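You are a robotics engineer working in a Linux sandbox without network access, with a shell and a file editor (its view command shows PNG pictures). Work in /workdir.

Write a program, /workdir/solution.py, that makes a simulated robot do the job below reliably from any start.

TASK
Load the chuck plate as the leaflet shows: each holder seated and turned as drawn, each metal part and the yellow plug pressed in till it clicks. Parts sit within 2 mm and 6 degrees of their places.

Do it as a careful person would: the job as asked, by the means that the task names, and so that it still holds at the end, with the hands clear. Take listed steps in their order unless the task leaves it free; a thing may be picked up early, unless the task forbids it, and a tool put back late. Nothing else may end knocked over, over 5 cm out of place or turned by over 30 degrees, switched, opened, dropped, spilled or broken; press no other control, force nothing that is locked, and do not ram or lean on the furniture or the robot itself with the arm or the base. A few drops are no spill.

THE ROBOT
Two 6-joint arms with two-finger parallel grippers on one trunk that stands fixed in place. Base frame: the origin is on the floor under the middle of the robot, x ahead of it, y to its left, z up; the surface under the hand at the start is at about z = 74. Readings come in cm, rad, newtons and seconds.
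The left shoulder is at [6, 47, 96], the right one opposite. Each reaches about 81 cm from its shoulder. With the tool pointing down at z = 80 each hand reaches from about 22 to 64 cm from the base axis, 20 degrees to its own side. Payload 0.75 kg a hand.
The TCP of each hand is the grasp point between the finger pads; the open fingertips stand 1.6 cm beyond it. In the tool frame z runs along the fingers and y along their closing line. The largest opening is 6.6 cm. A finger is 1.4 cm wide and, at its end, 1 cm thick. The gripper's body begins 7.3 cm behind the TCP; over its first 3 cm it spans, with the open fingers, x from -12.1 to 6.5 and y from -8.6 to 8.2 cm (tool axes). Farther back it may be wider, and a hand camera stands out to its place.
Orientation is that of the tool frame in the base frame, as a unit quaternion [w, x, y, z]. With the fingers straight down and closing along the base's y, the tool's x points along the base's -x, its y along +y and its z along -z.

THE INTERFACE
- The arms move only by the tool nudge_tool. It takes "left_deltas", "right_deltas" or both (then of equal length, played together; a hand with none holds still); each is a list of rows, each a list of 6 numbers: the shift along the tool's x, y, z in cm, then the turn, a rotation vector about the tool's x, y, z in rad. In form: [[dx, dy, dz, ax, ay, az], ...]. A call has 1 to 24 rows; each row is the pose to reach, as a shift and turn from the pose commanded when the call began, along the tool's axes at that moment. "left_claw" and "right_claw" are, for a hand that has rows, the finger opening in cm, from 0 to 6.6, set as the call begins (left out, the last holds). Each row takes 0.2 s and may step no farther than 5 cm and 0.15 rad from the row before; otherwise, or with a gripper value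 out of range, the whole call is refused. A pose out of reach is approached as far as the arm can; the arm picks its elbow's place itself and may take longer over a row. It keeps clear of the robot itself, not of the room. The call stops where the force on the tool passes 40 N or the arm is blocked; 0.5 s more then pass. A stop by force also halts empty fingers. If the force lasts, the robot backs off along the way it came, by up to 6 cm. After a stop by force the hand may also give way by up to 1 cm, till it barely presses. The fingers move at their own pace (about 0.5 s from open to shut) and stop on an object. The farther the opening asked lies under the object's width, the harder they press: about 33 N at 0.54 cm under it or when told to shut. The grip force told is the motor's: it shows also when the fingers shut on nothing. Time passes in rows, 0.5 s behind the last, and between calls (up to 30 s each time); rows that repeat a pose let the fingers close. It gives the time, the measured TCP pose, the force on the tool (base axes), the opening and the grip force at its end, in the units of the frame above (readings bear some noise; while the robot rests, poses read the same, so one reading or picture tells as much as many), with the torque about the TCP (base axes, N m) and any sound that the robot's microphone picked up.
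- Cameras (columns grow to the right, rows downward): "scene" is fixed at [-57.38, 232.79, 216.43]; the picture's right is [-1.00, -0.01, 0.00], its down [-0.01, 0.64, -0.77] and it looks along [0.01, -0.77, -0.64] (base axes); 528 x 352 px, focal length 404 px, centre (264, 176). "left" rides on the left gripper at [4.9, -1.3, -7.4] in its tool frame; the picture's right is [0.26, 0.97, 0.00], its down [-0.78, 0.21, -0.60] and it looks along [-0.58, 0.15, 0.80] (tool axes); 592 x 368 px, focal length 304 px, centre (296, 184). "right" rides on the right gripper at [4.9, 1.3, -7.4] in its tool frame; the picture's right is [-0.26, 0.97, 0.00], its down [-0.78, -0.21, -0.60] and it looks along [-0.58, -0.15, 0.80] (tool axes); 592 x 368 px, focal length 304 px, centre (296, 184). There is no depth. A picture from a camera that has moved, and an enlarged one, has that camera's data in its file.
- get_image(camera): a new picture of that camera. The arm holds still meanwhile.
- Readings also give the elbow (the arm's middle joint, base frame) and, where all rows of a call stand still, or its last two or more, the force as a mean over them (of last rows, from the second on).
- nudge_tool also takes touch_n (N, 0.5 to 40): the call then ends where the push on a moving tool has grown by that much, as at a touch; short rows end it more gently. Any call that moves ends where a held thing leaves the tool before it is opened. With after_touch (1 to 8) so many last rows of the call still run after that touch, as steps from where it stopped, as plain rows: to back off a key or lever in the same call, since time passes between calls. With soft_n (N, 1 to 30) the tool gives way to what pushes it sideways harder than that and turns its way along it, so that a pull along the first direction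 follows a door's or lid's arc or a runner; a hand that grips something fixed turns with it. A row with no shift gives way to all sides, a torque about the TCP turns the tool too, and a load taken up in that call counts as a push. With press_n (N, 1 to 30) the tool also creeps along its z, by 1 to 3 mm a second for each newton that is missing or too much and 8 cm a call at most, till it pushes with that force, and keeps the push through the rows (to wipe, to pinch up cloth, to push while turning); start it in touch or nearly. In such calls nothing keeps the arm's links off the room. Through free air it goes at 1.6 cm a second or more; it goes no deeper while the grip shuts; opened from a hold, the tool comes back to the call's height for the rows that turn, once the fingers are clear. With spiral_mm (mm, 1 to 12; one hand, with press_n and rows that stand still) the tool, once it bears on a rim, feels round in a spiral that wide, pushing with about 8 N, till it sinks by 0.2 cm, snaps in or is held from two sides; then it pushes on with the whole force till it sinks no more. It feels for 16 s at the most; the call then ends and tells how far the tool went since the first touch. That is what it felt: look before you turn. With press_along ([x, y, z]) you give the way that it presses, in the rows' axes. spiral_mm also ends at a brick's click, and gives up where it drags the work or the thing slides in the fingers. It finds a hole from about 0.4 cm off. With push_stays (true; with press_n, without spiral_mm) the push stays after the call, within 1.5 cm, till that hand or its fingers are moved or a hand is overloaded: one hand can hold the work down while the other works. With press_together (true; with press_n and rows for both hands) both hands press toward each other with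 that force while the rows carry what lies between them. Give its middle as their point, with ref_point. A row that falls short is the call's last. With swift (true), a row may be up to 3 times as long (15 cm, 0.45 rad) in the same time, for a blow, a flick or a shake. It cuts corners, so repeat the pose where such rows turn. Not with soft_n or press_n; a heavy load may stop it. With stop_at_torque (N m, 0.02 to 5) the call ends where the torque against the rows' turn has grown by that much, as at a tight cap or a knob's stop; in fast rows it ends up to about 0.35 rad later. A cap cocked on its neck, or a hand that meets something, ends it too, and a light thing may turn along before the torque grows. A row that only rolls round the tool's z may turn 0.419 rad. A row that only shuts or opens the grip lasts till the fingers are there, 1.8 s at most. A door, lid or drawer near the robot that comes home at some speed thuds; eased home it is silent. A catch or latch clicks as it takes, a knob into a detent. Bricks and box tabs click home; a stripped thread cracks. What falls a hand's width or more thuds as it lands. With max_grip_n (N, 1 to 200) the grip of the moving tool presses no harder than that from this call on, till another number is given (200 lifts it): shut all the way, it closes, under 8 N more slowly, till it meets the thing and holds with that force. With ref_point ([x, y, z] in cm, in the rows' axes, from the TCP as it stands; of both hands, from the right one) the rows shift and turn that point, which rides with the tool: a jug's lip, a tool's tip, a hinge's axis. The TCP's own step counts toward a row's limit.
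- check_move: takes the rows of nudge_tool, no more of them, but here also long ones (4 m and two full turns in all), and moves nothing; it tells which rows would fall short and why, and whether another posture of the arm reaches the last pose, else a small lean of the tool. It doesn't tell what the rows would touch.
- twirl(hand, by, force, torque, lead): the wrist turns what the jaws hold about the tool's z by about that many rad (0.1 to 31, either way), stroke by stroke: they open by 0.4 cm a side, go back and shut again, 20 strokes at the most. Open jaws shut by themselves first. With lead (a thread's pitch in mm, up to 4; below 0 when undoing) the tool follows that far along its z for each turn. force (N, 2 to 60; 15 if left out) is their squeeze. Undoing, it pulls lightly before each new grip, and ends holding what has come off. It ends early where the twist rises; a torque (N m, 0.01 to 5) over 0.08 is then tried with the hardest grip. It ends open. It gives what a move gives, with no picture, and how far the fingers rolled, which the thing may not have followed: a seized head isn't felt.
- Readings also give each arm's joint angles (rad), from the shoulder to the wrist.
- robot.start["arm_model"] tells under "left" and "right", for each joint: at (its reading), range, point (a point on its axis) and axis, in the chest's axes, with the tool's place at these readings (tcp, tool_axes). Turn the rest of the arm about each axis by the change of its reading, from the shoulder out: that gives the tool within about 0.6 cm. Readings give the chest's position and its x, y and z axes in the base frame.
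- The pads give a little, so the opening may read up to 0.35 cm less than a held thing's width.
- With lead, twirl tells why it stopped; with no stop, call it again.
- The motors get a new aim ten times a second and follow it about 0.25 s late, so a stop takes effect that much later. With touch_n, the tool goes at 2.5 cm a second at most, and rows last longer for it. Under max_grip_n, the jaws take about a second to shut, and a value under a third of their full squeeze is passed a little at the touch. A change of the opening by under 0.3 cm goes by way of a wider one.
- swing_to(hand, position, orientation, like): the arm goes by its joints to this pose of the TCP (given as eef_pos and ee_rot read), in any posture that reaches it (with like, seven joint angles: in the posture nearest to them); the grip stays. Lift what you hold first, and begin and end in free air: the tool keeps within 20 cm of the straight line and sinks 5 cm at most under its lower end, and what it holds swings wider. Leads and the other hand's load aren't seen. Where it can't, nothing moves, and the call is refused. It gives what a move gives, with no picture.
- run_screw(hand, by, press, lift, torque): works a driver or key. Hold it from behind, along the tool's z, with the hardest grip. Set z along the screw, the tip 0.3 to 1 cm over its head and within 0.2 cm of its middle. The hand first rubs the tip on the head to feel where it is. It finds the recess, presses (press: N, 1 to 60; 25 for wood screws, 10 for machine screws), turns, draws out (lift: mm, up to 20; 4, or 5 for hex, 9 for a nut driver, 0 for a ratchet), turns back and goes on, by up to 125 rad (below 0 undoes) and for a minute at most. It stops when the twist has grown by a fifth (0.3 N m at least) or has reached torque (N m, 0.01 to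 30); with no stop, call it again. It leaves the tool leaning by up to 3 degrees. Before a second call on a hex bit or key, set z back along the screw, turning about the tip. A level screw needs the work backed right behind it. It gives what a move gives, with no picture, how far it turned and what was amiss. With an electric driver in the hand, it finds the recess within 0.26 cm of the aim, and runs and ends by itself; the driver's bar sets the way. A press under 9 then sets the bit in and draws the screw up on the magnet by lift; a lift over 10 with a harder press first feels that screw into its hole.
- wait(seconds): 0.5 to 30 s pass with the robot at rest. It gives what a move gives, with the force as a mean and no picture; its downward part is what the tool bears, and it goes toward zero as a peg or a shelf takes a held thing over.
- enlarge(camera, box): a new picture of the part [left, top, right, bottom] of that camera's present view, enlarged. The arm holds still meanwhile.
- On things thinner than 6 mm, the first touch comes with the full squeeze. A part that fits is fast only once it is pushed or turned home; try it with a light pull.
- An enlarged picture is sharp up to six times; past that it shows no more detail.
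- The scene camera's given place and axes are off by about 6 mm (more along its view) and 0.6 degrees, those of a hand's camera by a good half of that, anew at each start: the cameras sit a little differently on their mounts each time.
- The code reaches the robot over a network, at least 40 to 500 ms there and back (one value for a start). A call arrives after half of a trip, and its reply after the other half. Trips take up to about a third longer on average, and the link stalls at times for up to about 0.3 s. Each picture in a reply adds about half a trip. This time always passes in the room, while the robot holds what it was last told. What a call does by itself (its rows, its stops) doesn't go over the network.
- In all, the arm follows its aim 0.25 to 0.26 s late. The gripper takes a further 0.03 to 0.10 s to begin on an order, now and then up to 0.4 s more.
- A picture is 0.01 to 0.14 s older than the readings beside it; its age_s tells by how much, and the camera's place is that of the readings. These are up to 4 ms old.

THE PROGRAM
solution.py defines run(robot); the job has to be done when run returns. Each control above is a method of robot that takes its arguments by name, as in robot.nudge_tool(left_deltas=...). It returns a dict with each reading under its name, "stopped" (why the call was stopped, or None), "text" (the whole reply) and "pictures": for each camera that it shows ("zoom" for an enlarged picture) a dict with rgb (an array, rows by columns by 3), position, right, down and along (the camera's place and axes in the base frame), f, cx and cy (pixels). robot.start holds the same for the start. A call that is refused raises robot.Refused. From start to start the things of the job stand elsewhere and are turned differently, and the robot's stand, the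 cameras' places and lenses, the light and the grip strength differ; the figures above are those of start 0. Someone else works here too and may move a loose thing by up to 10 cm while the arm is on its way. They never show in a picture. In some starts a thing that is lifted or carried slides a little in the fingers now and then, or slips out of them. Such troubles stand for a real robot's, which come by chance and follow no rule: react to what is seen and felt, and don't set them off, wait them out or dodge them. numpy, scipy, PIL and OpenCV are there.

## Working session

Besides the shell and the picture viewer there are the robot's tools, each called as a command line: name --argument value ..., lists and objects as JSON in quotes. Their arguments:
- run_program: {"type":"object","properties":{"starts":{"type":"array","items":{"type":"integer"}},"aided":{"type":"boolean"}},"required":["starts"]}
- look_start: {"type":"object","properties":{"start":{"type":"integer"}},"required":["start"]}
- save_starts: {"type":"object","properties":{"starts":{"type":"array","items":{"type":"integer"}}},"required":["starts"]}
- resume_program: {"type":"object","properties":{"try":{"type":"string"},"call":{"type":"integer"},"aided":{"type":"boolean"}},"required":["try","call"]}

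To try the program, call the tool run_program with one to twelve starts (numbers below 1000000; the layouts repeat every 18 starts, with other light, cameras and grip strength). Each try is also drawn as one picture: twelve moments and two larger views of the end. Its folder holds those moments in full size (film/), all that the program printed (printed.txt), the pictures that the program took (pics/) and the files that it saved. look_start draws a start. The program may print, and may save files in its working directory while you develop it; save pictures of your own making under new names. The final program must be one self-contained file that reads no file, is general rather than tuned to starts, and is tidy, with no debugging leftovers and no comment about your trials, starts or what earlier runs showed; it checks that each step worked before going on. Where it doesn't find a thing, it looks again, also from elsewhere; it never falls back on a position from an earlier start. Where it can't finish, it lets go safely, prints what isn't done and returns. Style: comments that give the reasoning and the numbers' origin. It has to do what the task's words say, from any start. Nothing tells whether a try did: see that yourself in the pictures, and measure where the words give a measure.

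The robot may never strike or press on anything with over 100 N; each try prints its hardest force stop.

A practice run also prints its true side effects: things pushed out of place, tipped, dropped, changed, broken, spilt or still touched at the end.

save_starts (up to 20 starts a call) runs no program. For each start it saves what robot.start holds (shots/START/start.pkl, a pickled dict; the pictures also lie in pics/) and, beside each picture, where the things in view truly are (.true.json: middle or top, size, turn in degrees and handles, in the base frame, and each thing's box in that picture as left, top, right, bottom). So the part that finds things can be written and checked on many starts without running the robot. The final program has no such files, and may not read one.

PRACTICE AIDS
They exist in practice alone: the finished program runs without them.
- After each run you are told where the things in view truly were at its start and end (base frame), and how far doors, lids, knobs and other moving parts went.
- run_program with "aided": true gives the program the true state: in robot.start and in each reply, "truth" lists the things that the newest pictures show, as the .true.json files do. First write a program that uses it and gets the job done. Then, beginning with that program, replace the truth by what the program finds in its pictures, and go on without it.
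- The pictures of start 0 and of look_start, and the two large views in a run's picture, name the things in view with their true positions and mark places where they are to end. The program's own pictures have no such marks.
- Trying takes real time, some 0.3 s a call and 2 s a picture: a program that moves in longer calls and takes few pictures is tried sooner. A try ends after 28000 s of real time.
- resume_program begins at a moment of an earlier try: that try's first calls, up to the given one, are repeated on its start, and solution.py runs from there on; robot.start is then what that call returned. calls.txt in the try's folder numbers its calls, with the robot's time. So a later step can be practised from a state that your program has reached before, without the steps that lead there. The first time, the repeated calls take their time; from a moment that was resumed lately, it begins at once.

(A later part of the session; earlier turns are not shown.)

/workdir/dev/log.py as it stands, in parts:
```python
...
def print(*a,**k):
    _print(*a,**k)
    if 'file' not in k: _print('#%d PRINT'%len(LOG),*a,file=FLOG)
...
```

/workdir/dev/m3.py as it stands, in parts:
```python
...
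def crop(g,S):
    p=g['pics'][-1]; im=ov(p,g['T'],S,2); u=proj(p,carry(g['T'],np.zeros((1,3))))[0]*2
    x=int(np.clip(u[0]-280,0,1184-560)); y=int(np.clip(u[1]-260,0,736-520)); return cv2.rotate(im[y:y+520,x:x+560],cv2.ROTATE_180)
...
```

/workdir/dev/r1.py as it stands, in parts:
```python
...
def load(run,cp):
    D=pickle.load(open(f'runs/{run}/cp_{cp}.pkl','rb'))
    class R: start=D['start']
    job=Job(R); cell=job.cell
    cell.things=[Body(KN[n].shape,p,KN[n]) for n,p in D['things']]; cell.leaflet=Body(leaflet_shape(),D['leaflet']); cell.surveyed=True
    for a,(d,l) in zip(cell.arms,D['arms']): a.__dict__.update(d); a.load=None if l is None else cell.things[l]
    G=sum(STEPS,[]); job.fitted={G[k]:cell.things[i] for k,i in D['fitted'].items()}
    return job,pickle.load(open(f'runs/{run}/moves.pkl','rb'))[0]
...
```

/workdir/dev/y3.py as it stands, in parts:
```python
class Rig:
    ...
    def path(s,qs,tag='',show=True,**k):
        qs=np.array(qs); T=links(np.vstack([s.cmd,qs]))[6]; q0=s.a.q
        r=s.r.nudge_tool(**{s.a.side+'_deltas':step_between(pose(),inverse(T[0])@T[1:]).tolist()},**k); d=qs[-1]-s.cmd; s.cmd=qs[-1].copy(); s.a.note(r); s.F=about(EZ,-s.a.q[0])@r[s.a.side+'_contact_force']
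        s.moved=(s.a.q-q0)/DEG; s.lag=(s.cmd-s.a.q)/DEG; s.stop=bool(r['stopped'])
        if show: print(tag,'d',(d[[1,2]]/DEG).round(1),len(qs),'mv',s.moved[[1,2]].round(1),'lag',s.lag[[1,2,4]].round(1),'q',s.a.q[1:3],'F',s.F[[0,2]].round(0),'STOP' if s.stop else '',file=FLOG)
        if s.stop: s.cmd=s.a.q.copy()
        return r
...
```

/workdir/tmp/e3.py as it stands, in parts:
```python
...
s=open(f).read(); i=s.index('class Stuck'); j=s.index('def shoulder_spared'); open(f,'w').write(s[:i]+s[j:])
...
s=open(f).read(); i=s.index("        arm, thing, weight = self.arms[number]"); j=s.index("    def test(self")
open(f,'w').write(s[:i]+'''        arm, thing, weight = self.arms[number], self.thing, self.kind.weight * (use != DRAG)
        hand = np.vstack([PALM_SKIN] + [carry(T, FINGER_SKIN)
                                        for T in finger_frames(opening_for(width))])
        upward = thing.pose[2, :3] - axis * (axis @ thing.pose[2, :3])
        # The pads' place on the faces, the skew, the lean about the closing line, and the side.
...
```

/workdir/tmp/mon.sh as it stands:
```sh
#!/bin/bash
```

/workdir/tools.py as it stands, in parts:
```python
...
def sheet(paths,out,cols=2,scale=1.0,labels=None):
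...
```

run_program --starts '[126,127,128,129,130,131,132]'

```text
start 126: the program ran to its end; ended at 2020 s after 581 calls; force stops 0; side effects: none; picture: runs/045_start126/film.png
truly, at the start (base frame, cm): sprung holder middle [40.0, 29.3, 77.5], turned 168.0 degrees; sprung holder middle [57.7, 29.9, 79.0], turned -93.0 degrees; sprung holder middle [63.8, 16.4, 76.5], turned -180.0 degrees; slit block middle [51.3, 1.2, 80.1], turned -91.0 degrees; brass comb middle [61.3, -20.7, 77.3], turned -55.0 degrees; dovetail punch middle [41.0, -19.0, 78.8], turned 114.0 degrees; blanking plug middle [46.7, -3.9, 77.0], turned 134.0 degrees; chuck plate middle [35.7, 5.0, 77.9], turned -90.0 degrees; chuck kit board middle [42.0, 3.0, 76.9], turned -90.0 degrees
truly, at the end (base frame, cm): sprung holder middle [36.5, 18.5, 80.8], turned 0.0 degrees; sprung holder middle [36.5, 9.5, 80.8], turned 90.0 degrees; sprung holder middle [51.9, 25.9, 82.9], turned -96.0 degrees; slit block middle [36.5, 18.5, 88.5], turned 0.0 degrees; brass comb middle [36.5, 9.5, 86.7], turned 90.0 degrees; dovetail punch middle [41.0, -19.0, 78.8], turned 114.0 degrees; blanking plug middle [36.5, 0.5, 80.4], turned 138.0 degrees; blue parts case middle [34.0, -46.0, 74.8], turned -8.0 degrees; brown mailer left inner wall middle [38.1, -57.6, 74.1], turned to 0.0 degrees (shut 90.0, open 0.0); red parts case middle [48.0, -45.5, 74.8], turned 7.0 degrees; brown mailer left wall top middle [38.1, -60.7, 74.1], turned to 0.0 degrees (shut 90.0, open 0.0); brown mailer left outer wall middle [38.1, -64.0, 74.1], turned to -0.0 degrees (shut 90.0, open 0.0); brown mailer left front ear middle [30.1, -65.0, 74.1], turned to -0.0 degrees (shut 90.0,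 open 0.0); brown mailer left back ear middle [46.1, -64.9, 74.1], turned to 0.0 degrees (shut 90.0, open 0.0); brown mailer front wall middle [30.0, -76.0, 74.1], turned to -0.0 degrees (shut 90.0, open 0.0); brown mailer left lid wing middle [54.3, -65.9, 74.1], turned to 0.0 degrees (shut 90.0, open 0.0)
truly, parts that move: brown mailer left inner wall turns from 90 (shut) to 0 (open) degrees: 0 at the start, 0 to 0 on the way, 0 at the end; brown mailer left wall top turns from 90 (shut) to 0 (open) degrees: 0 at the start, 0 to 0 on the way, 0 at the end; brown mailer left front ear turns from 90 (shut) to 0 (open) degrees: -0 at the start, -0 to -0 on the way, -0 at the end; brown mailer left outer wall turns from 90 (shut) to 0 (open) degrees: -0 at the start, -0 to -0 on the way, -0 at the end; brown mailer left back ear turns from 90 (shut) to 0 (open) degrees: 0 at the start, 0 to 0 on the way, 0 at the end; brown mailer front wall turns from 90 (shut) to 0 (open) degrees: -0 at the start, -0 to -0 on the way, -0 at the end; brown mailer left lid wing turns from 90 (shut) to 0 (open) degrees: 0 at the start, 0 to 0 on the way, 0 at the end; brown mailer back wall turns from 90 (shut) to 0 (open) degrees: -0 at the start, -0 to -0 on the way, -0 at the end
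the holder slipped out of the fingers
the holder has slid in the fingers
the holder slipped out of the fingers
the holder has not reached its place
Not done: the holder at chuck 4, the dovetail punch at chuck 4

start 127: the program ran to its end; ended at 657 s after 306 calls; force stops 0; side effects: none; picture: runs/045_start127/film.png
truly, at the start (base frame, cm): sprung holder middle [57.8, 14.2, 79.0], turned -4.0 degrees; sprung holder middle [58.9, 5.7, 79.0], turned 56.0 degrees; sprung holder middle [60.6, 28.7, 79.0], turned -107.0 degrees; slit block middle [61.2, -21.1, 79.1], turned 143.0 degrees; brass comb middle [52.2, -21.5, 78.3], turned -108.0 degrees; dovetail punch middle [47.0, -5.7, 78.8], turned 74.0 degrees; blanking plug middle [33.8, -31.4, 76.0], turned -38.0 degrees; chuck plate middle [35.7, 5.0, 77.9], turned -90.0 degrees; chuck kit board middle [42.0, 3.0, 76.9], turned -90.0 degrees; blue parts case middle [34.0, -46.0, 74.8], turned -8.0 degrees
truly, at the end (base frame, cm): sprung holder middle [36.5, 18.5, 80.8], turned 0.0 degrees; sprung holder middle [36.5, -8.5, 80.8], turned 0.0 degrees; sprung holder middle [36.5, 9.5, 80.8], turned -90.0 degrees; slit block middle [36.5, 18.5, 88.5], turned -180.0 degrees; brass comb middle [36.5, 9.5, 86.7], turned -90.0 degrees; dovetail punch middle [36.5, -8.5, 87.2], turned 0.0 degrees; blanking plug middle [36.5, 0.5, 80.4], turned 105.0 degrees; blue parts case middle [34.0, -46.0, 74.8], turned -8.0 degrees; brown mailer left inner wall middle [38.1, -57.6, 74.1], turned to 0.0 degrees (shut 90.0, open 0.0); red parts case middle [48.0, -45.5, 74.8], turned 7.0 degrees; brown mailer left wall top middle [38.1, -60.8, 74.1], turned to 0.0 degrees (shut 90.0, open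 0.0); brown mailer left outer wall middle [38.1, -64.0, 74.1], turned to -0.0 degrees (shut 90.0, open 0.0); brown mailer left front ear middle [30.1, -65.0, 74.1], turned to -0.0 degrees (shut 90.0, open 0.0); brown mailer left back ear middle [46.1, -65.0, 74.1], turned to 0.0 degrees (shut 90.0, open 0.0)
truly, parts that move: brown mailer left inner wall turns from 90 (shut) to 0 (open) degrees: 0 at the start, 0 to 0 on the way, 0 at the end; brown mailer left wall top turns from 90 (shut) to 0 (open) degrees: 0 at the start, 0 to 0 on the way, 0 at the end; brown mailer left outer wall turns from 90 (shut) to 0 (open) degrees: -0 at the start, -0 to -0 on the way, -0 at the end; brown mailer left back ear turns from 90 (shut) to 0 (open) degrees: 0 at the start, 0 to 0 on the way, 0 at the end; brown mailer front wall turns from 90 (shut) to 0 (open) degrees: -0 at the start, -0 to -0 on the way, -0 at the end; brown mailer left front ear turns from 90 (shut) to 0 (open) degrees: -0 at the start, -0 to -0 on the way, -0 at the end; brown mailer left lid wing turns from 90 (shut) to 0 (open) degrees: 0 at the start, 0 to 0 on the way, 0 at the end; brown mailer back wall turns from 90 (shut) to 0 (open) degrees: -0 at the start, -0 to -0 on the way, -0 at the end
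the holder has slid in the fingers
the slit block has slid in the fingers
the dovetail punch has slid in the fingers
The chuck plate is loaded.

start 128: the program ran to its end; ended at 786 s after 359 calls; force stops 0; side effects: none; picture: runs/045_start128/film.png
truly, at the start (base frame, cm): sprung holder middle [60.8, 5.2, 79.0], turned -161.0 degrees; sprung holder middle [46.3, -6.3, 80.0], turned 15.0 degrees; sprung holder middle [54.0, -8.5, 80.0], turned -162.0 degrees; slit block middle [30.3, -25.9, 80.1], turned 178.0 degrees; brass comb middle [62.9, -23.2, 75.3], turned -178.0 degrees; dovetail punch middle [47.3, -30.8, 78.8], turned -38.0 degrees; chuck plate middle [35.7, 0.0, 77.9], turned -90.0 degrees; chuck kit board middle [42.0, -2.0, 76.9], turned -90.0 degrees; red parts case middle [48.0, -50.5, 74.8], turned 7.0 degrees; blue parts case middle [34.0, -51.0, 74.8], turned -8.0 degrees; brown mailer left inner wall middle [38.1, -62.6, 74.1], turned to 0.0 degrees (shut 90.0, open 0.0); brown mailer left wall top middle [38.1, -65.8, 74.1], turned to 0.0 degrees (shut 90.0, open 0.0); brown mailer left outer wall middle [38.1, -69.0, 74.1], turned to -0.0 degrees (shut 90.0, open 0.0); brown mailer left back ear middle [46.1, -70.0, 74.1], turned to 0.0 degrees (shut 90.0, open 0.0)
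truly, at the end (base frame, cm): sprung holder middle [36.5, 13.5, 80.8], turned -180.0 degrees; sprung holder middle [36.5, -13.5, 80.8], turned 0.0 degrees; sprung holder middle [36.5, 4.5, 80.8], turned -90.0 degrees; slit block middle [36.5, 13.5, 88.5], turned -180.0 degrees; brass comb middle [36.5, 4.5, 86.7], turned -90.0 degrees; dovetail punch middle [36.5, -13.5, 87.2], turned 0.0 degrees; blanking plug middle [36.5, -4.5, 80.4], turned 172.0 degrees; blue parts case middle [34.0, -51.0, 74.8], turned -8.0 degrees; red parts case middle [48.0, -50.5, 74.8], turned 7.0 degrees; brown mailer left inner wall middle [38.1, -62.6, 74.1], turned to 0.0 degrees (shut 90.0, open 0.0); brown mailer left wall top middle [38.1, -65.8, 74.1], turned to 0.0 degrees (shut 90.0, open 0.0); brown mailer left outer wall middle [38.1, -69.0, 74.1], turned to -0.0 degrees (shut 90.0, open 0.0); brown mailer left front ear middle [30.1, -70.0, 74.1], turned to -0.0 degrees (shut 90.0, open 0.0); brown mailer left back ear middle [46.1, -70.0, 74.1], turned to 0.0 degrees (shut 90.0, open 0.0)
truly, parts that move: brown mailer left inner wall turns from 90 (shut) to 0 (open) degrees: 0 at the start, 0 to 0 on the way, 0 at the end; brown mailer left wall top turns from 90 (shut) to 0 (open) degrees: 0 at the start, 0 to 0 on the way, 0 at the end; brown mailer left outer wall turns from 90 (shut) to 0 (open) degrees: -0 at the start, -0 to -0 on the way, -0 at the end; brown mailer left back ear turns from 90 (shut) to 0 (open) degrees: 0 at the start, 0 to 0 on the way, 0 at the end; brown mailer left front ear turns from 90 (shut) to 0 (open) degrees: -0 at the start, -0 to -0 on the way, -0 at the end; brown mailer left lid wing turns from 90 (shut) to 0 (open) degrees: 0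 at the start, 0 to 0 on the way, 0 at the end; brown mailer front wall turns from 90 (shut) to 0 (open) degrees: -0 at the start, -0 to -0 on the way, -0 at the end
The chuck plate is loaded.

start 129: the program ran to its end; ended at 588 s after 274 calls; force stops 0; side effects: none; picture: runs/045_start129/film.png
truly, at the start (base frame, cm): sprung holder middle [58.5, 22.4, 79.0], turned 178.0 degrees; sprung holder middle [47.4, 6.3, 80.3], turned 166.0 degrees; sprung holder middle [58.9, -13.6, 79.0], turned -51.0 degrees; slit block middle [48.5, -17.4, 80.1], turned -171.0 degrees; brass comb middle [28.9, -35.9, 78.3], turned 105.0 degrees; dovetail punch middle [59.2, -30.2, 77.8], turned 6.0 degrees; blanking plug middle [45.0, -28.6, 77.0], turned 18.0 degrees; chuck plate middle [35.7, -5.0, 77.9], turned -90.0 degrees; chuck kit board middle [42.0, -7.0, 76.9], turned -90.0 degrees; chuck plate leaflet middle [76.4, 0.4, 87.3], turned -84.0 degrees
truly, at the end (base frame, cm): sprung holder middle [36.5, -0.5, 80.8], turned -90.0 degrees; sprung holder middle [36.4, 8.5, 80.8], turned -180.0 degrees; sprung holder middle [36.5, -18.5, 80.8], turned 0.0 degrees; slit block middle [36.4, 8.5, 88.5], turned -180.0 degrees; brass comb middle [36.5, -0.5, 86.7], turned 90.0 degrees; dovetail punch middle [36.5, -18.5, 87.2], turned 0.0 degrees; blanking plug middle [36.5, -9.5, 80.4], turned 148.0 degrees; blue parts case middle [34.0, -56.0, 74.8], turned -8.0 degrees; red parts case middle [48.0, -55.5, 74.8], turned 7.0 degrees; brown mailer left inner wall middle [38.1, -67.6, 74.1], turned to 0.0 degrees (shut 90.0, open 0.0); brown mailer left wall top middle [38.1, -70.7, 74.1], turned to 0.0 degrees (shut 90.0, open 0.0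); brown mailer left outer wall middle [38.1, -74.0, 74.1], turned to -0.0 degrees (shut 90.0, open 0.0); brown mailer left front ear middle [30.1, -75.0, 74.1], turned to -0.0 degrees (shut 90.0, open 0.0)
truly, parts that move: brown mailer left inner wall turns from 90 (shut) to 0 (open) degrees: 0 at the start, 0 to 0 on the way, 0 at the end; brown mailer left wall top turns from 90 (shut) to 0 (open) degrees: 0 at the start, 0 to 0 on the way, 0 at the end; brown mailer left outer wall turns from 90 (shut) to 0 (open) degrees: -0 at the start, -0 to -0 on the way, -0 at the end; brown mailer left front ear turns from 90 (shut) to 0 (open) degrees: -0 at the start, -0 to -0 on the way, -0 at the end; brown mailer left back ear turns from 90 (shut) to 0 (open) degrees: 0 at the start, 0 to 0 on the way, 0 at the end; brown mailer back wall turns from 90 (shut) to 0 (open) degrees: -0 at the start, -0 to -0 on the way, -0 at the end; brown mailer lid turns from 90 (shut) to 0 (open) degrees: -0 at the start, -0 to -0 on the way, -0 at the end
The chuck plate is loaded.

start 130: the program ran to its end; ended at 1056 s after 438 calls; force stops 0; side effects: none; picture: runs/045_start130/film.png
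truly, at the start (base frame, cm): sprung holder middle [59.5, 17.4, 79.0], turned 55.0 degrees; sprung holder middle [59.2, 28.5, 79.0], turned -79.0 degrees; sprung holder middle [50.7, 9.0, 80.0], turned -151.0 degrees; slit block middle [40.9, -13.2, 80.1], turned -163.0 degrees; brass comb middle [46.5, -3.7, 78.3], turned -23.0 degrees; dovetail punch middle [61.3, 6.5, 77.8], turned -158.0 degrees; blanking plug middle [55.2, -16.1, 77.0], turned 84.0 degrees; blue parts case middle [34.0, -36.0, 74.8], turned -8.0 degrees; chuck plate middle [35.7, 15.0, 77.9], turned -90.0 degrees; red parts case middle [48.0, -35.5, 74.8], turned 7.0 degrees; chuck kit board middle [42.0, 13.0, 76.9], turned -90.0 degrees; brown mailer left inner wall middle [38.1, -47.6, 74.1], turned to 0.0 degrees (shut 90.0, open 0.0)
truly, at the end (base frame, cm): sprung holder middle [36.5, 1.5, 80.8], turned 0.0 degrees; sprung holder middle [36.6, 28.5, 80.8], turned 0.0 degrees; sprung holder middle [36.6, 19.5, 80.8], turned -90.0 degrees; slit block middle [36.6, 28.5, 88.5], turned 0.0 degrees; brass comb middle [36.6, 19.5, 86.7], turned 90.0 degrees; dovetail punch middle [36.5, 1.5, 87.2], turned -180.0 degrees; blanking plug middle [36.6, 10.5, 80.4], turned 14.0 degrees; brown mailer left inner wall middle [38.1, -47.6, 74.1], turned to 0.0 degrees (shut 90.0, open 0.0); brown mailer left wall top middle [38.1, -50.7, 74.1], turned to 0.0 degrees (shut 90.0, open 0.0); blue parts case middle [34.0, -36.0, 74.8], turned -8.0 degrees; brown mailer left front ear middle [30.1, -55.0, 74.1], turned to -0.0 degrees (shut 90.0, open 0.0); brown mailer left outer wall middle [38.1, -54.0, 74.1], turned to -0.0 degrees (shut 90.0, open 0.0); brown mailer left back ear middle [46.1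, -54.9, 74.1], turned to 0.0 degrees (shut 90.0, open 0.0); red parts case middle [48.0, -35.5, 74.8], turned 7.0 degrees; brown mailer front wall middle [30.0, -66.0, 74.1], turned to -0.0 degrees (shut 90.0, open 0.0); brown mailer middle [38.1, -66.0, 74.1], turned -90.0 degrees
truly, parts that move: brown mailer left inner wall turns from 90 (shut) to 0 (open) degrees: 0 at the start, 0 to 0 on the way, 0 at the end; brown mailer left wall top turns from 90 (shut) to 0 (open) degrees: 0 at the start, 0 to 0 on the way, 0 at the end; brown mailer left front ear turns from 90 (shut) to 0 (open) degrees: -0 at the start, -0 to -0 on the way, -0 at the end; brown mailer left outer wall turns from 90 (shut) to 0 (open) degrees: -0 at the start, -0 to -0 on the way, -0 at the end; brown mailer left back ear turns from 90 (shut) to 0 (open) degrees: 0 at the start, 0 to 0 on the way, 0 at the end; brown mailer front wall turns from 90 (shut) to 0 (open) degrees: -0 at the start, -0 to -0 on the way, -0 at the end; brown mailer left lid wing turns from 90 (shut) to 0 (open) degrees: 0 at the start, 0 to 0 on the way, 0 at the end; brown mailer back wall turns from 90 (shut) to 0 (open) degrees: -0 at the start, -0 to -0 on the way, -0 at the end
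the holder has slid in the fingers
the holder slipped out of the fingers
the slit block slipped out of the fingers
the slit block has not reached its place
the slit block has slid in the fingers
the slit block would not go into its place
the brass comb has slid in the fingers
The chuck plate is loaded.

start 131: the program ran to its end; ended at 1257 s after 455 calls; force stops 1, the hardest at 40 N; side effects: none; picture: runs/045_start131/film.png
truly, at the start (base frame, cm): sprung holder middle [47.3, 26.4, 79.0], turned 125.0 degrees; sprung holder middle [44.9, 5.0, 77.9], turned -55.0 degrees; sprung holder middle [59.7, 12.7, 79.0], turned -63.0 degrees; slit block middle [36.6, -44.3, 75.3], turned 0.0 degrees; brass comb middle [54.4, -6.1, 78.3], turned 108.0 degrees; dovetail punch middle [47.8, -33.0, 78.8], turned -53.0 degrees; blanking plug middle [54.9, -14.7, 77.0], turned 136.0 degrees; chuck plate middle [35.7, -5.0, 77.9], turned -90.0 degrees; chuck kit board middle [42.0, -7.0, 76.9], turned -90.0 degrees
truly, at the end (base frame, cm): sprung holder middle [36.5, 8.5, 80.8], turned -180.0 degrees; sprung holder middle [36.5, -18.5, 80.8], turned 180.0 degrees; sprung holder middle [36.5, -0.5, 80.8], turned -90.0 degrees; slit block middle [36.5, 8.5, 88.5], turned -180.0 degrees; brass comb middle [36.5, -0.5, 86.7], turned 90.0 degrees; dovetail punch middle [36.5, -18.5, 87.2], turned 0.0 degrees; blanking plug middle [49.7, -7.0, 76.5], turned -55.0 degrees; blue parts case middle [34.0, -56.0, 74.8], turned -8.0 degrees; red parts case middle [48.0, -55.5, 74.8], turned 7.0 degrees; brown mailer left inner wall middle [38.1, -67.6, 74.1], turned to 0.0 degrees (shut 90.0, open 0.0); brown mailer left wall top middle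 [38.1, -70.8, 74.1], turned to 0.0 degrees (shut 90.0, open 0.0); brown mailer left outer wall middle [38.1, -74.0, 74.1], turned to -0.0 degrees (shut 90.0, open 0.0); brown mailer left front ear middle [30.1, -75.0, 74.1], turned to -0.0 degrees (shut 90.0, open 0.0)
truly, parts that move: brown mailer left inner wall turns from 90 (shut) to 0 (open) degrees: 0 at the start, 0 to 0 on the way, 0 at the end; brown mailer left wall top turns from 90 (shut) to 0 (open) degrees: 0 at the start, 0 to 0 on the way, 0 at the end; brown mailer left outer wall turns from 90 (shut) to 0 (open) degrees: -0 at the start, -0 to -0 on the way, -0 at the end; brown mailer left front ear turns from 90 (shut) to 0 (open) degrees: -0 at the start, -0 to -0 on the way, -0 at the end; brown mailer left lid wing turns from 90 (shut) to 0 (open) degrees: 0 at the start, 0 to 0 on the way, 0 at the end; brown mailer lid turns from 90 (shut) to 0 (open) degrees: -0 at the start, -0 to -0 on the way, -0 at the end; brown mailer left back ear turns from 90 (shut) to 0 (open) degrees: 0 at the start, 0 to 0 on the way, 0 at the end; brown mailer back wall turns from 90 (shut) to 0 (open) degrees: -0 at the start, -0 to -0 on the way, -0 at the end
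the right arm: stopped in row 15 (right hand): the force on the tool passed its limit at 40 N (the readings are from after the stop); the commanded pose is now the measured one
the plug is not where it was
Not done: the plug at chuck 3

start 132: the program ran to its end; ended at 1247 s after 510 calls; force stops 0; side effects: none; picture: runs/045_start132/film.png
truly, at the start (base frame, cm): sprung holder middle [50.6, 7.3, 80.0], turned 180.0 degrees; sprung holder middle [65.7, 32.7, 79.0], turned -89.0 degrees; sprung holder middle [68.2, 12.1, 76.5], turned 151.0 degrees; slit block middle [49.5, -14.9, 80.1], turned 89.0 degrees; brass comb middle [32.7, -18.2, 78.3], turned -118.0 degrees; dovetail punch middle [54.0, -21.6, 78.8], turned -111.0 degrees; blanking plug middle [55.4, -15.5, 77.0], turned -23.0 degrees; blue parts case middle [39.0, -41.0, 74.8], turned -8.0 degrees; red parts case middle [53.0, -40.5, 74.8], turned 7.0 degrees; chuck plate middle [40.7, 10.0, 77.9], turned -90.0 degrees; chuck kit board middle [47.0, 8.0, 76.9], turned -90.0 degrees; brown mailer left inner wall middle [43.1, -52.6, 74.1], turned to 0.0 degrees (shut 90.0, open 0.0); brown mailer left wall top middle [43.1, -55.8, 74.1], turned to 0.0 degrees (shut 90.0, open 0.0)
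truly, at the end (base frame, cm): sprung holder middle [41.5, 23.5, 80.8], turned 180.0 degrees; sprung holder middle [41.5, -3.5, 80.8], turned 0.0 degrees; sprung holder middle [41.5, 14.5, 80.8], turned -90.0 degrees; slit block middle [41.5, 23.5, 88.5], turned 0.0 degrees; brass comb middle [41.5, 14.5, 86.7], turned 90.0 degrees; dovetail punch middle [41.5, -3.5, 87.2], turned -180.0 degrees; blanking plug middle [41.5, 5.5, 80.4], turned -85.0 degrees; blue parts case middle [39.0, -41.0, 74.8], turned -8.0 degrees; brown mailer left inner wall middle [43.1, -52.6, 74.1], turned to 0.0 degrees (shut 90.0, open 0.0); brown mailer left front ear middle [35.1, -60.0, 74.1], turned to -0.0 degrees (shut 90.0, open 0.0); brown mailer left wall top middle [43.1, -55.8, 74.1], turned to 0.0 degrees (shut 90.0, open 0.0); brown mailer left outer wall middle [43.1, -59.0, 74.1], turned to -0.0 degrees (shut 90.0, open 0.0); red parts case middle [53.0, -40.5, 74.8], turned 7.0 degrees; brown mailer left back ear middle [51.1, -60.0, 74.1], turned to 0.0 degrees (shut 90.0, open 0.0); brown mailer front wall middle [35.0, -71.0, 74.1], turned to -0.0 degrees (shut 90.0, open 0.0); brown mailer middle [43.1, -71.0, 74.1], turned -90.0 degrees
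truly, parts that move: brown mailer left inner wall turns from 90 (shut) to 0 (open) degrees: 0 at the start, 0 to 0 on the way, 0 at the end; brown mailer left wall top turns from 90 (shut) to 0 (open) degrees: 0 at the start, 0 to 0 on the way, 0 at the end; brown mailer left front ear turns from 90 (shut) to 0 (open) degrees: -0 at the start, -0 to -0 on the way, -0 at the end; brown mailer left outer wall turns from 90 (shut) to 0 (open) degrees: -0 at the start, -0 to -0 on the way, -0 at the end; brown mailer left back ear turns from 90 (shut) to 0 (open) degrees: 0 at the start, 0 to 0 on the way, 0 at the end; brown mailer left lid wing turns from 90 (shut) to 0 (open) degrees: 0 at the start, 0 to 0 on the way, 0 at the end; brown mailer front wall turns from 90 (shut) to 0 (open) degrees: -0 at the start, -0 to -0 on the way, -0 at the end
the holder slipped out of the fingers
the holder has not reached its place
the brass comb has slid in the fingers
the slit block has slid in the fingers
things have moved near the plug
The chuck plate is loaded.
```

```bash
cd /workdir; ls runs/045_start131 runs/045_start131/film; grep -n "stopped" runs/045_start131/calls.txt | cut -c1-200; sed -n 1,5p runs/045_start131/calls.txt | cut -c1-200; cat sh.py | head -20
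```

```text
runs/045_start131:
calls.txt
film
film.png
pics
printed.txt
solution.py

runs/045_start131/film:
00_0s.png
01_54s.png
02_84s.png
03_163s.png
04_207s.png
05_313s.png
06_395s.png
07_548s.png
08_683s.png
09_958s.png
10_1129s.png
11_1257s.png
1 4.2 s nudge_tool
2 8.1 s nudge_tool
3 12.0 s nudge_tool
4 12.2 s get_image
5 19.1 s nudge_tool
import sys,cv2,glob
from tools import sheet
fs=[f for a in sys.argv[2:] for f in sorted(glob.glob('runs/%s/%s'%(sys.argv[1],a)))]
sheet([cv2.imread(f) for f in fs],'tmp/s.png',2 if len(fs)<=4 else 3,1.3 if len(fs)<=4 else 0.85,[f.split('/')[-1] for f in fs])
```

View /workdir/runs/045_start131/film.png

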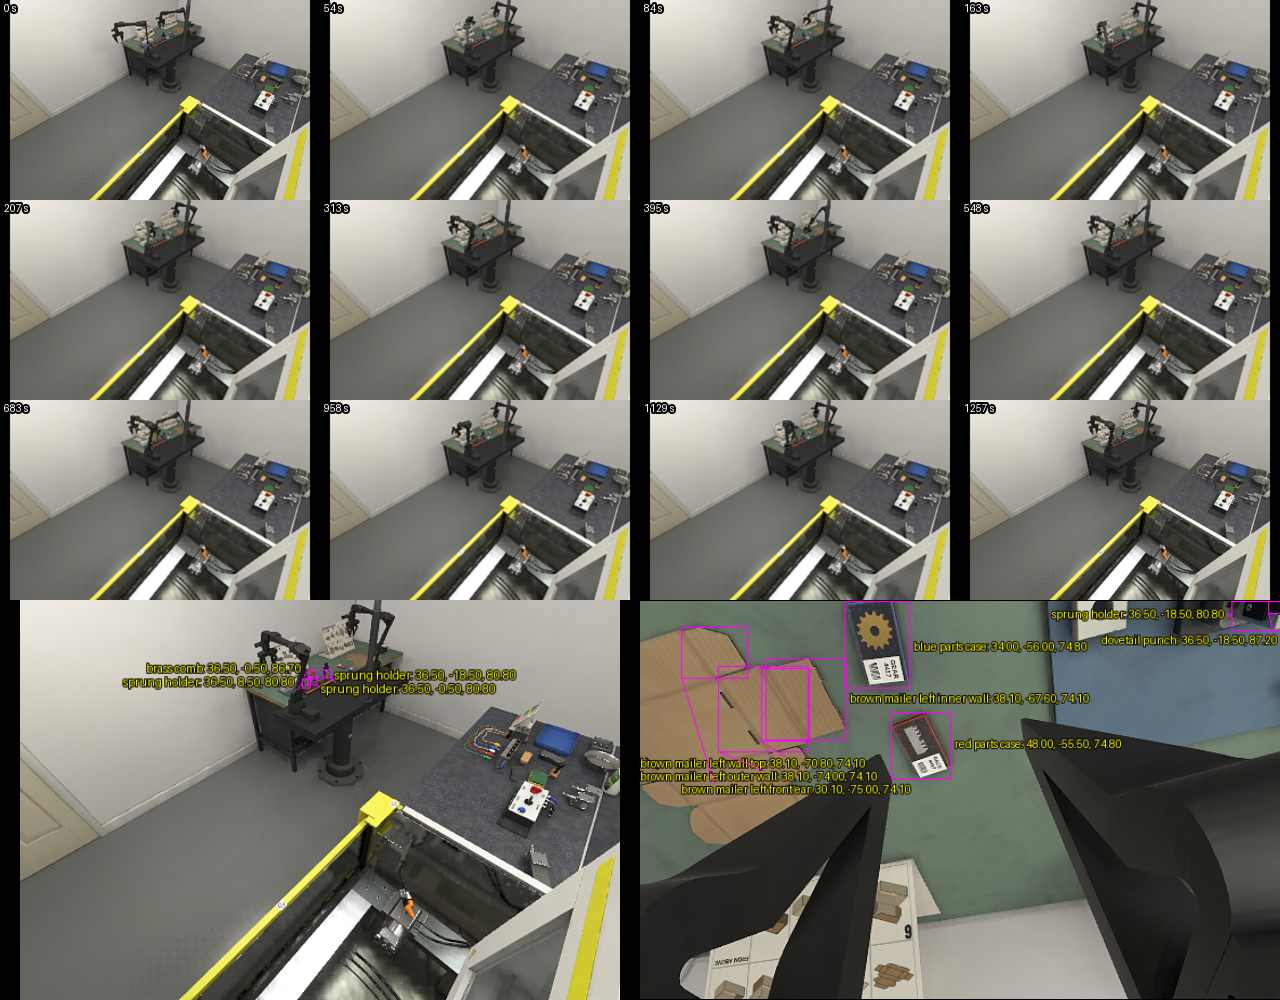

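```bash
cd /workdir && cat > dev/crop.py <<'E'
# crops round a base-frame point in all pictures of a run that hold it: crop.py RUN x y z half [from to]
import sys,glob,json,cv2,numpy as np
sys.path.insert(0,'/workdir'); from tools import sheet
run=sys.argv[1]; P=np.array(list(map(float,sys.argv[2:5]))); half=float(sys.argv[5]); lo,hi=(map(int,sys.argv[6:8]) if len(sys.argv)>6 else (0,9999)); ims=[];names=[]
for f in sorted(glob.glob(run+'/pics/*.json')):
    n=f.split('/')[-1][:-5]
    if 'scene' in n or 'zoom' in n or not lo<=int(n[:3])<=hi: continue
    d=json.load(open(f)); v=P-d['position']; c=np.array([v@d['right'],v@d['down'],v@d['along']])
    if c[2]<5: continue
    u,w=d['f']*c[0]/c[2]+d['cx'],d['f']*c[1]/c[2]+d['cy']; r=d['f']*half/c[2]
    if not(0<u<592 and 0<w<368): continue
    im=cv2.imread(f[:-5]+'.png'); s=100/r; im=cv2.warpAffine(im,np.array([[s,0,100-s*u],[0,s,100-s*w]]),(200,200),flags=cv2.INTER_CUBIC)
    if (im.max(2)<60).mean()<0.7: ims.append((255*(im/255)**0.8).astype(np.uint8)); names.append(n)
k=np.unique(np.linspace(0,len(ims)-1,45).round().astype(int)); sheet([ims[i] for i in k],'tmp/s.png',9,1,[names[i] for i in k])
E
python dev/crop.py runs/045_start131 52 -11 77 9
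```

```text
(no output)
```

View /workdir/tmp/s.png

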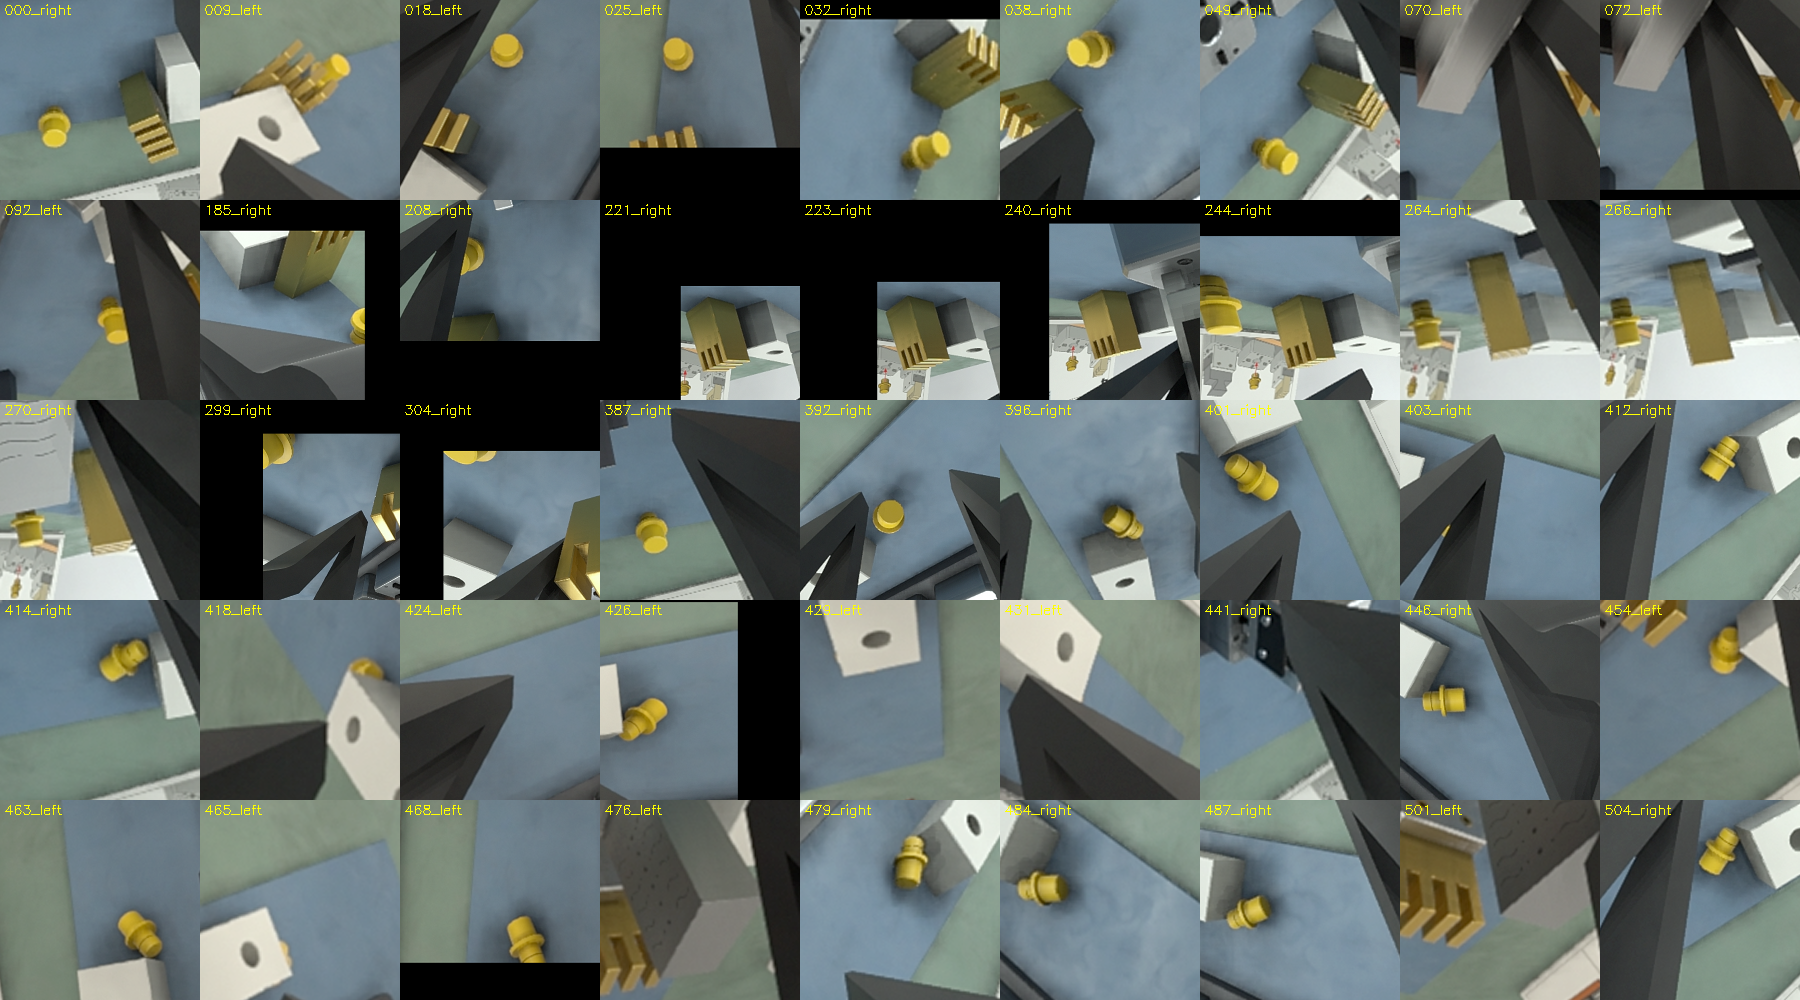

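```bash
cd /workdir && ls runs/045_start131/pics | grep png | sed -n '/^38[0-9]/,/^41[0-9]/p' | tr '\n' ' '; python - <<'E'
import json,glob,numpy as np
for f in sorted(glob.glob('runs/045_start131/pics/3[89]*.json')):
    d=json.load(open(f)); print(f[-14:],np.round(d['position'],1),np.round(d['along'],2))
E
sed -n '345,366p' runs/045_start131/calls.txt | tr '\n' ';'; python sh.py 045_start131 'pics/39[2-6]_right.png'
```

```text
383_right.png 387_right.png 392_right.png 394_right.png 396_right.png 397_zoom.png 401_right.png 403_right.png 409_left.png 412_right.png 383_right.json [ 31.7 -17.2  95.7] [ 0.56 -0.17 -0.81]
387_right.json [ 31.6 -17.2 101.6] [ 0.56 -0.17 -0.81]
392_right.json [ 58.5 -18.3  92.7] [-0.45  0.41 -0.79]
394_right.json [ 56.3 -17.6 108.3] [-0.16  0.12 -0.98]
396_right.json [ 51.  -37.6  97.1] [ 0.05  0.86 -0.5 ]
/397_zoom.json [ 51.  -37.6  97.1] [ 0.05  0.86 -0.5 ]
345 798.2 s get_image;346 803.4 s nudge_tool;347 807.4 s nudge_tool;348 809.7 s nudge_tool;349 809.9 s get_image;350 813.7 s nudge_tool;351 813.8 s get_image;352 819.0 s nudge_tool;353 819.3 s get_image;354 819.5 s enlarge;355 824.9 s nudge_tool;356 829.5 s nudge_tool;357 831.0 s nudge_tool;358 831.1 s get_image;359 836.2 s nudge_tool;360 836.3 s get_image;361 859.0 s nudge_tool;362 862.9 s nudge_tool;363 866.7 s nudge_tool;364 878.5 s nudge_tool;365 878.6 s get_image;366 883.9 s nudge_tool;
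```

View /workdir/tmp/s.png

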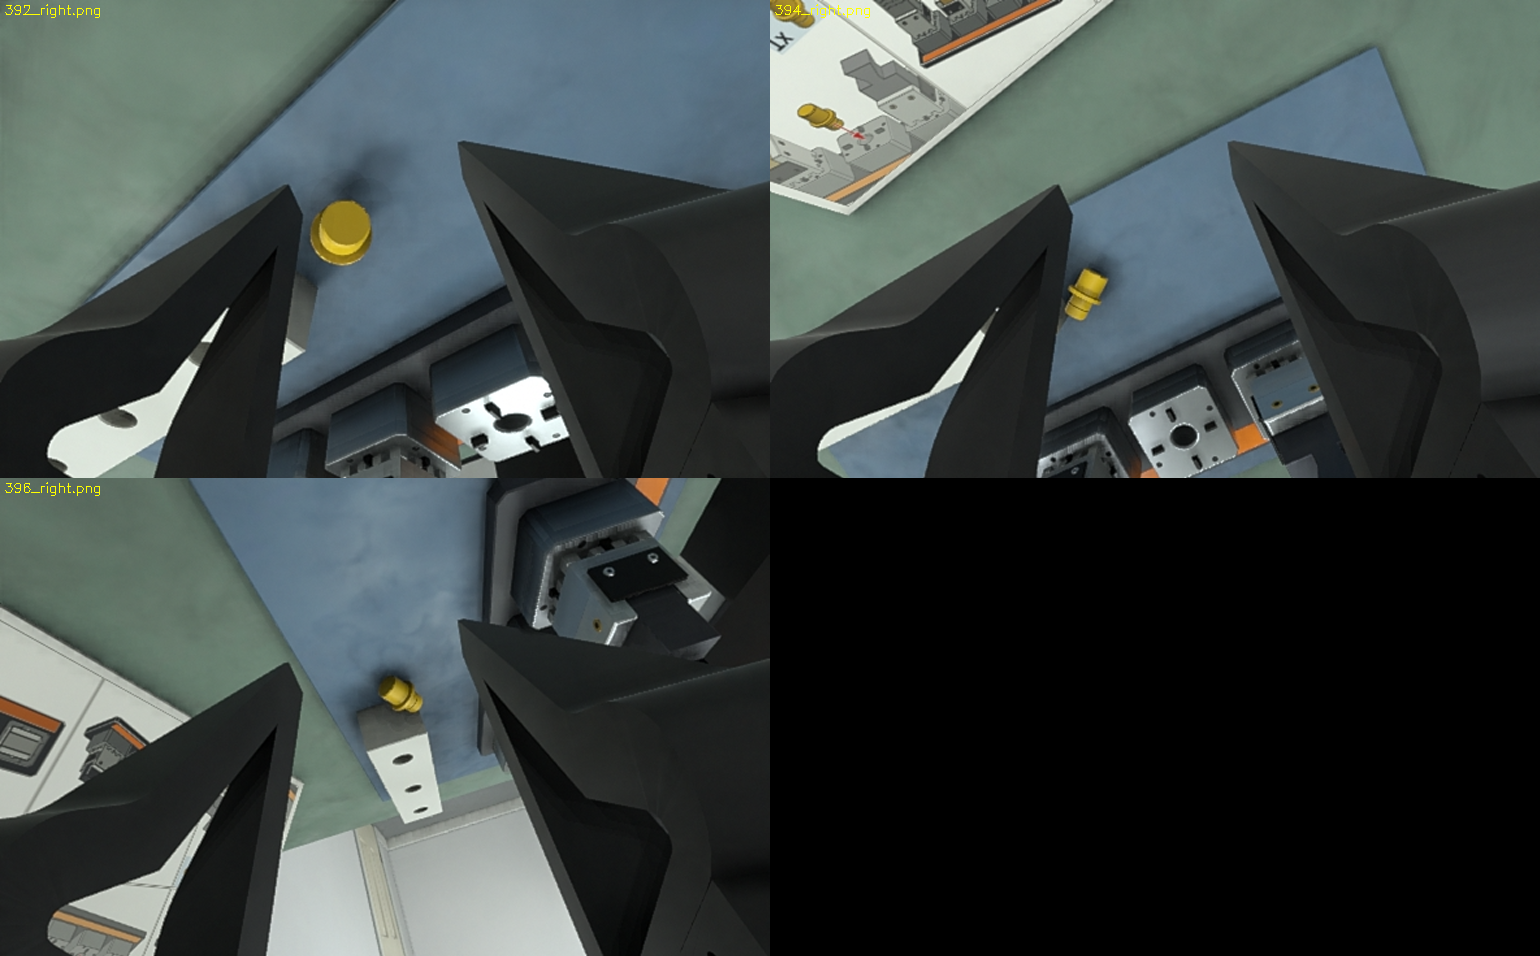

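```bash
cd /workdir; ls; wc -l src/*.py; pgrep -fa mon.sh
```

```text
build.sh
dev
endsheet.py
pics
runs
sh.py
shots
solution.py
src
start0
sum.sh
tmp
tools.py
tr.sh
Runs 037/038 (dev build, 14/14 ok). tmp/final_A.py = first final build; tmp/mon.sh logs memory (kill at the end). Used starts up to 107.
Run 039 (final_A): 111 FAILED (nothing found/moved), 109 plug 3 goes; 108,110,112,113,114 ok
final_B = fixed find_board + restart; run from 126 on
   109 src/a_geom.py
   352 src/b_shapes.py
   317 src/c_arm.py
   215 src/d_vision.py
   242 src/e_search.py
   431 src/f_cell.py
   305 src/g_plan.py
   458 src/h_job.py
  2429 total
18381 /bin/bash tmp/mon.sh
```

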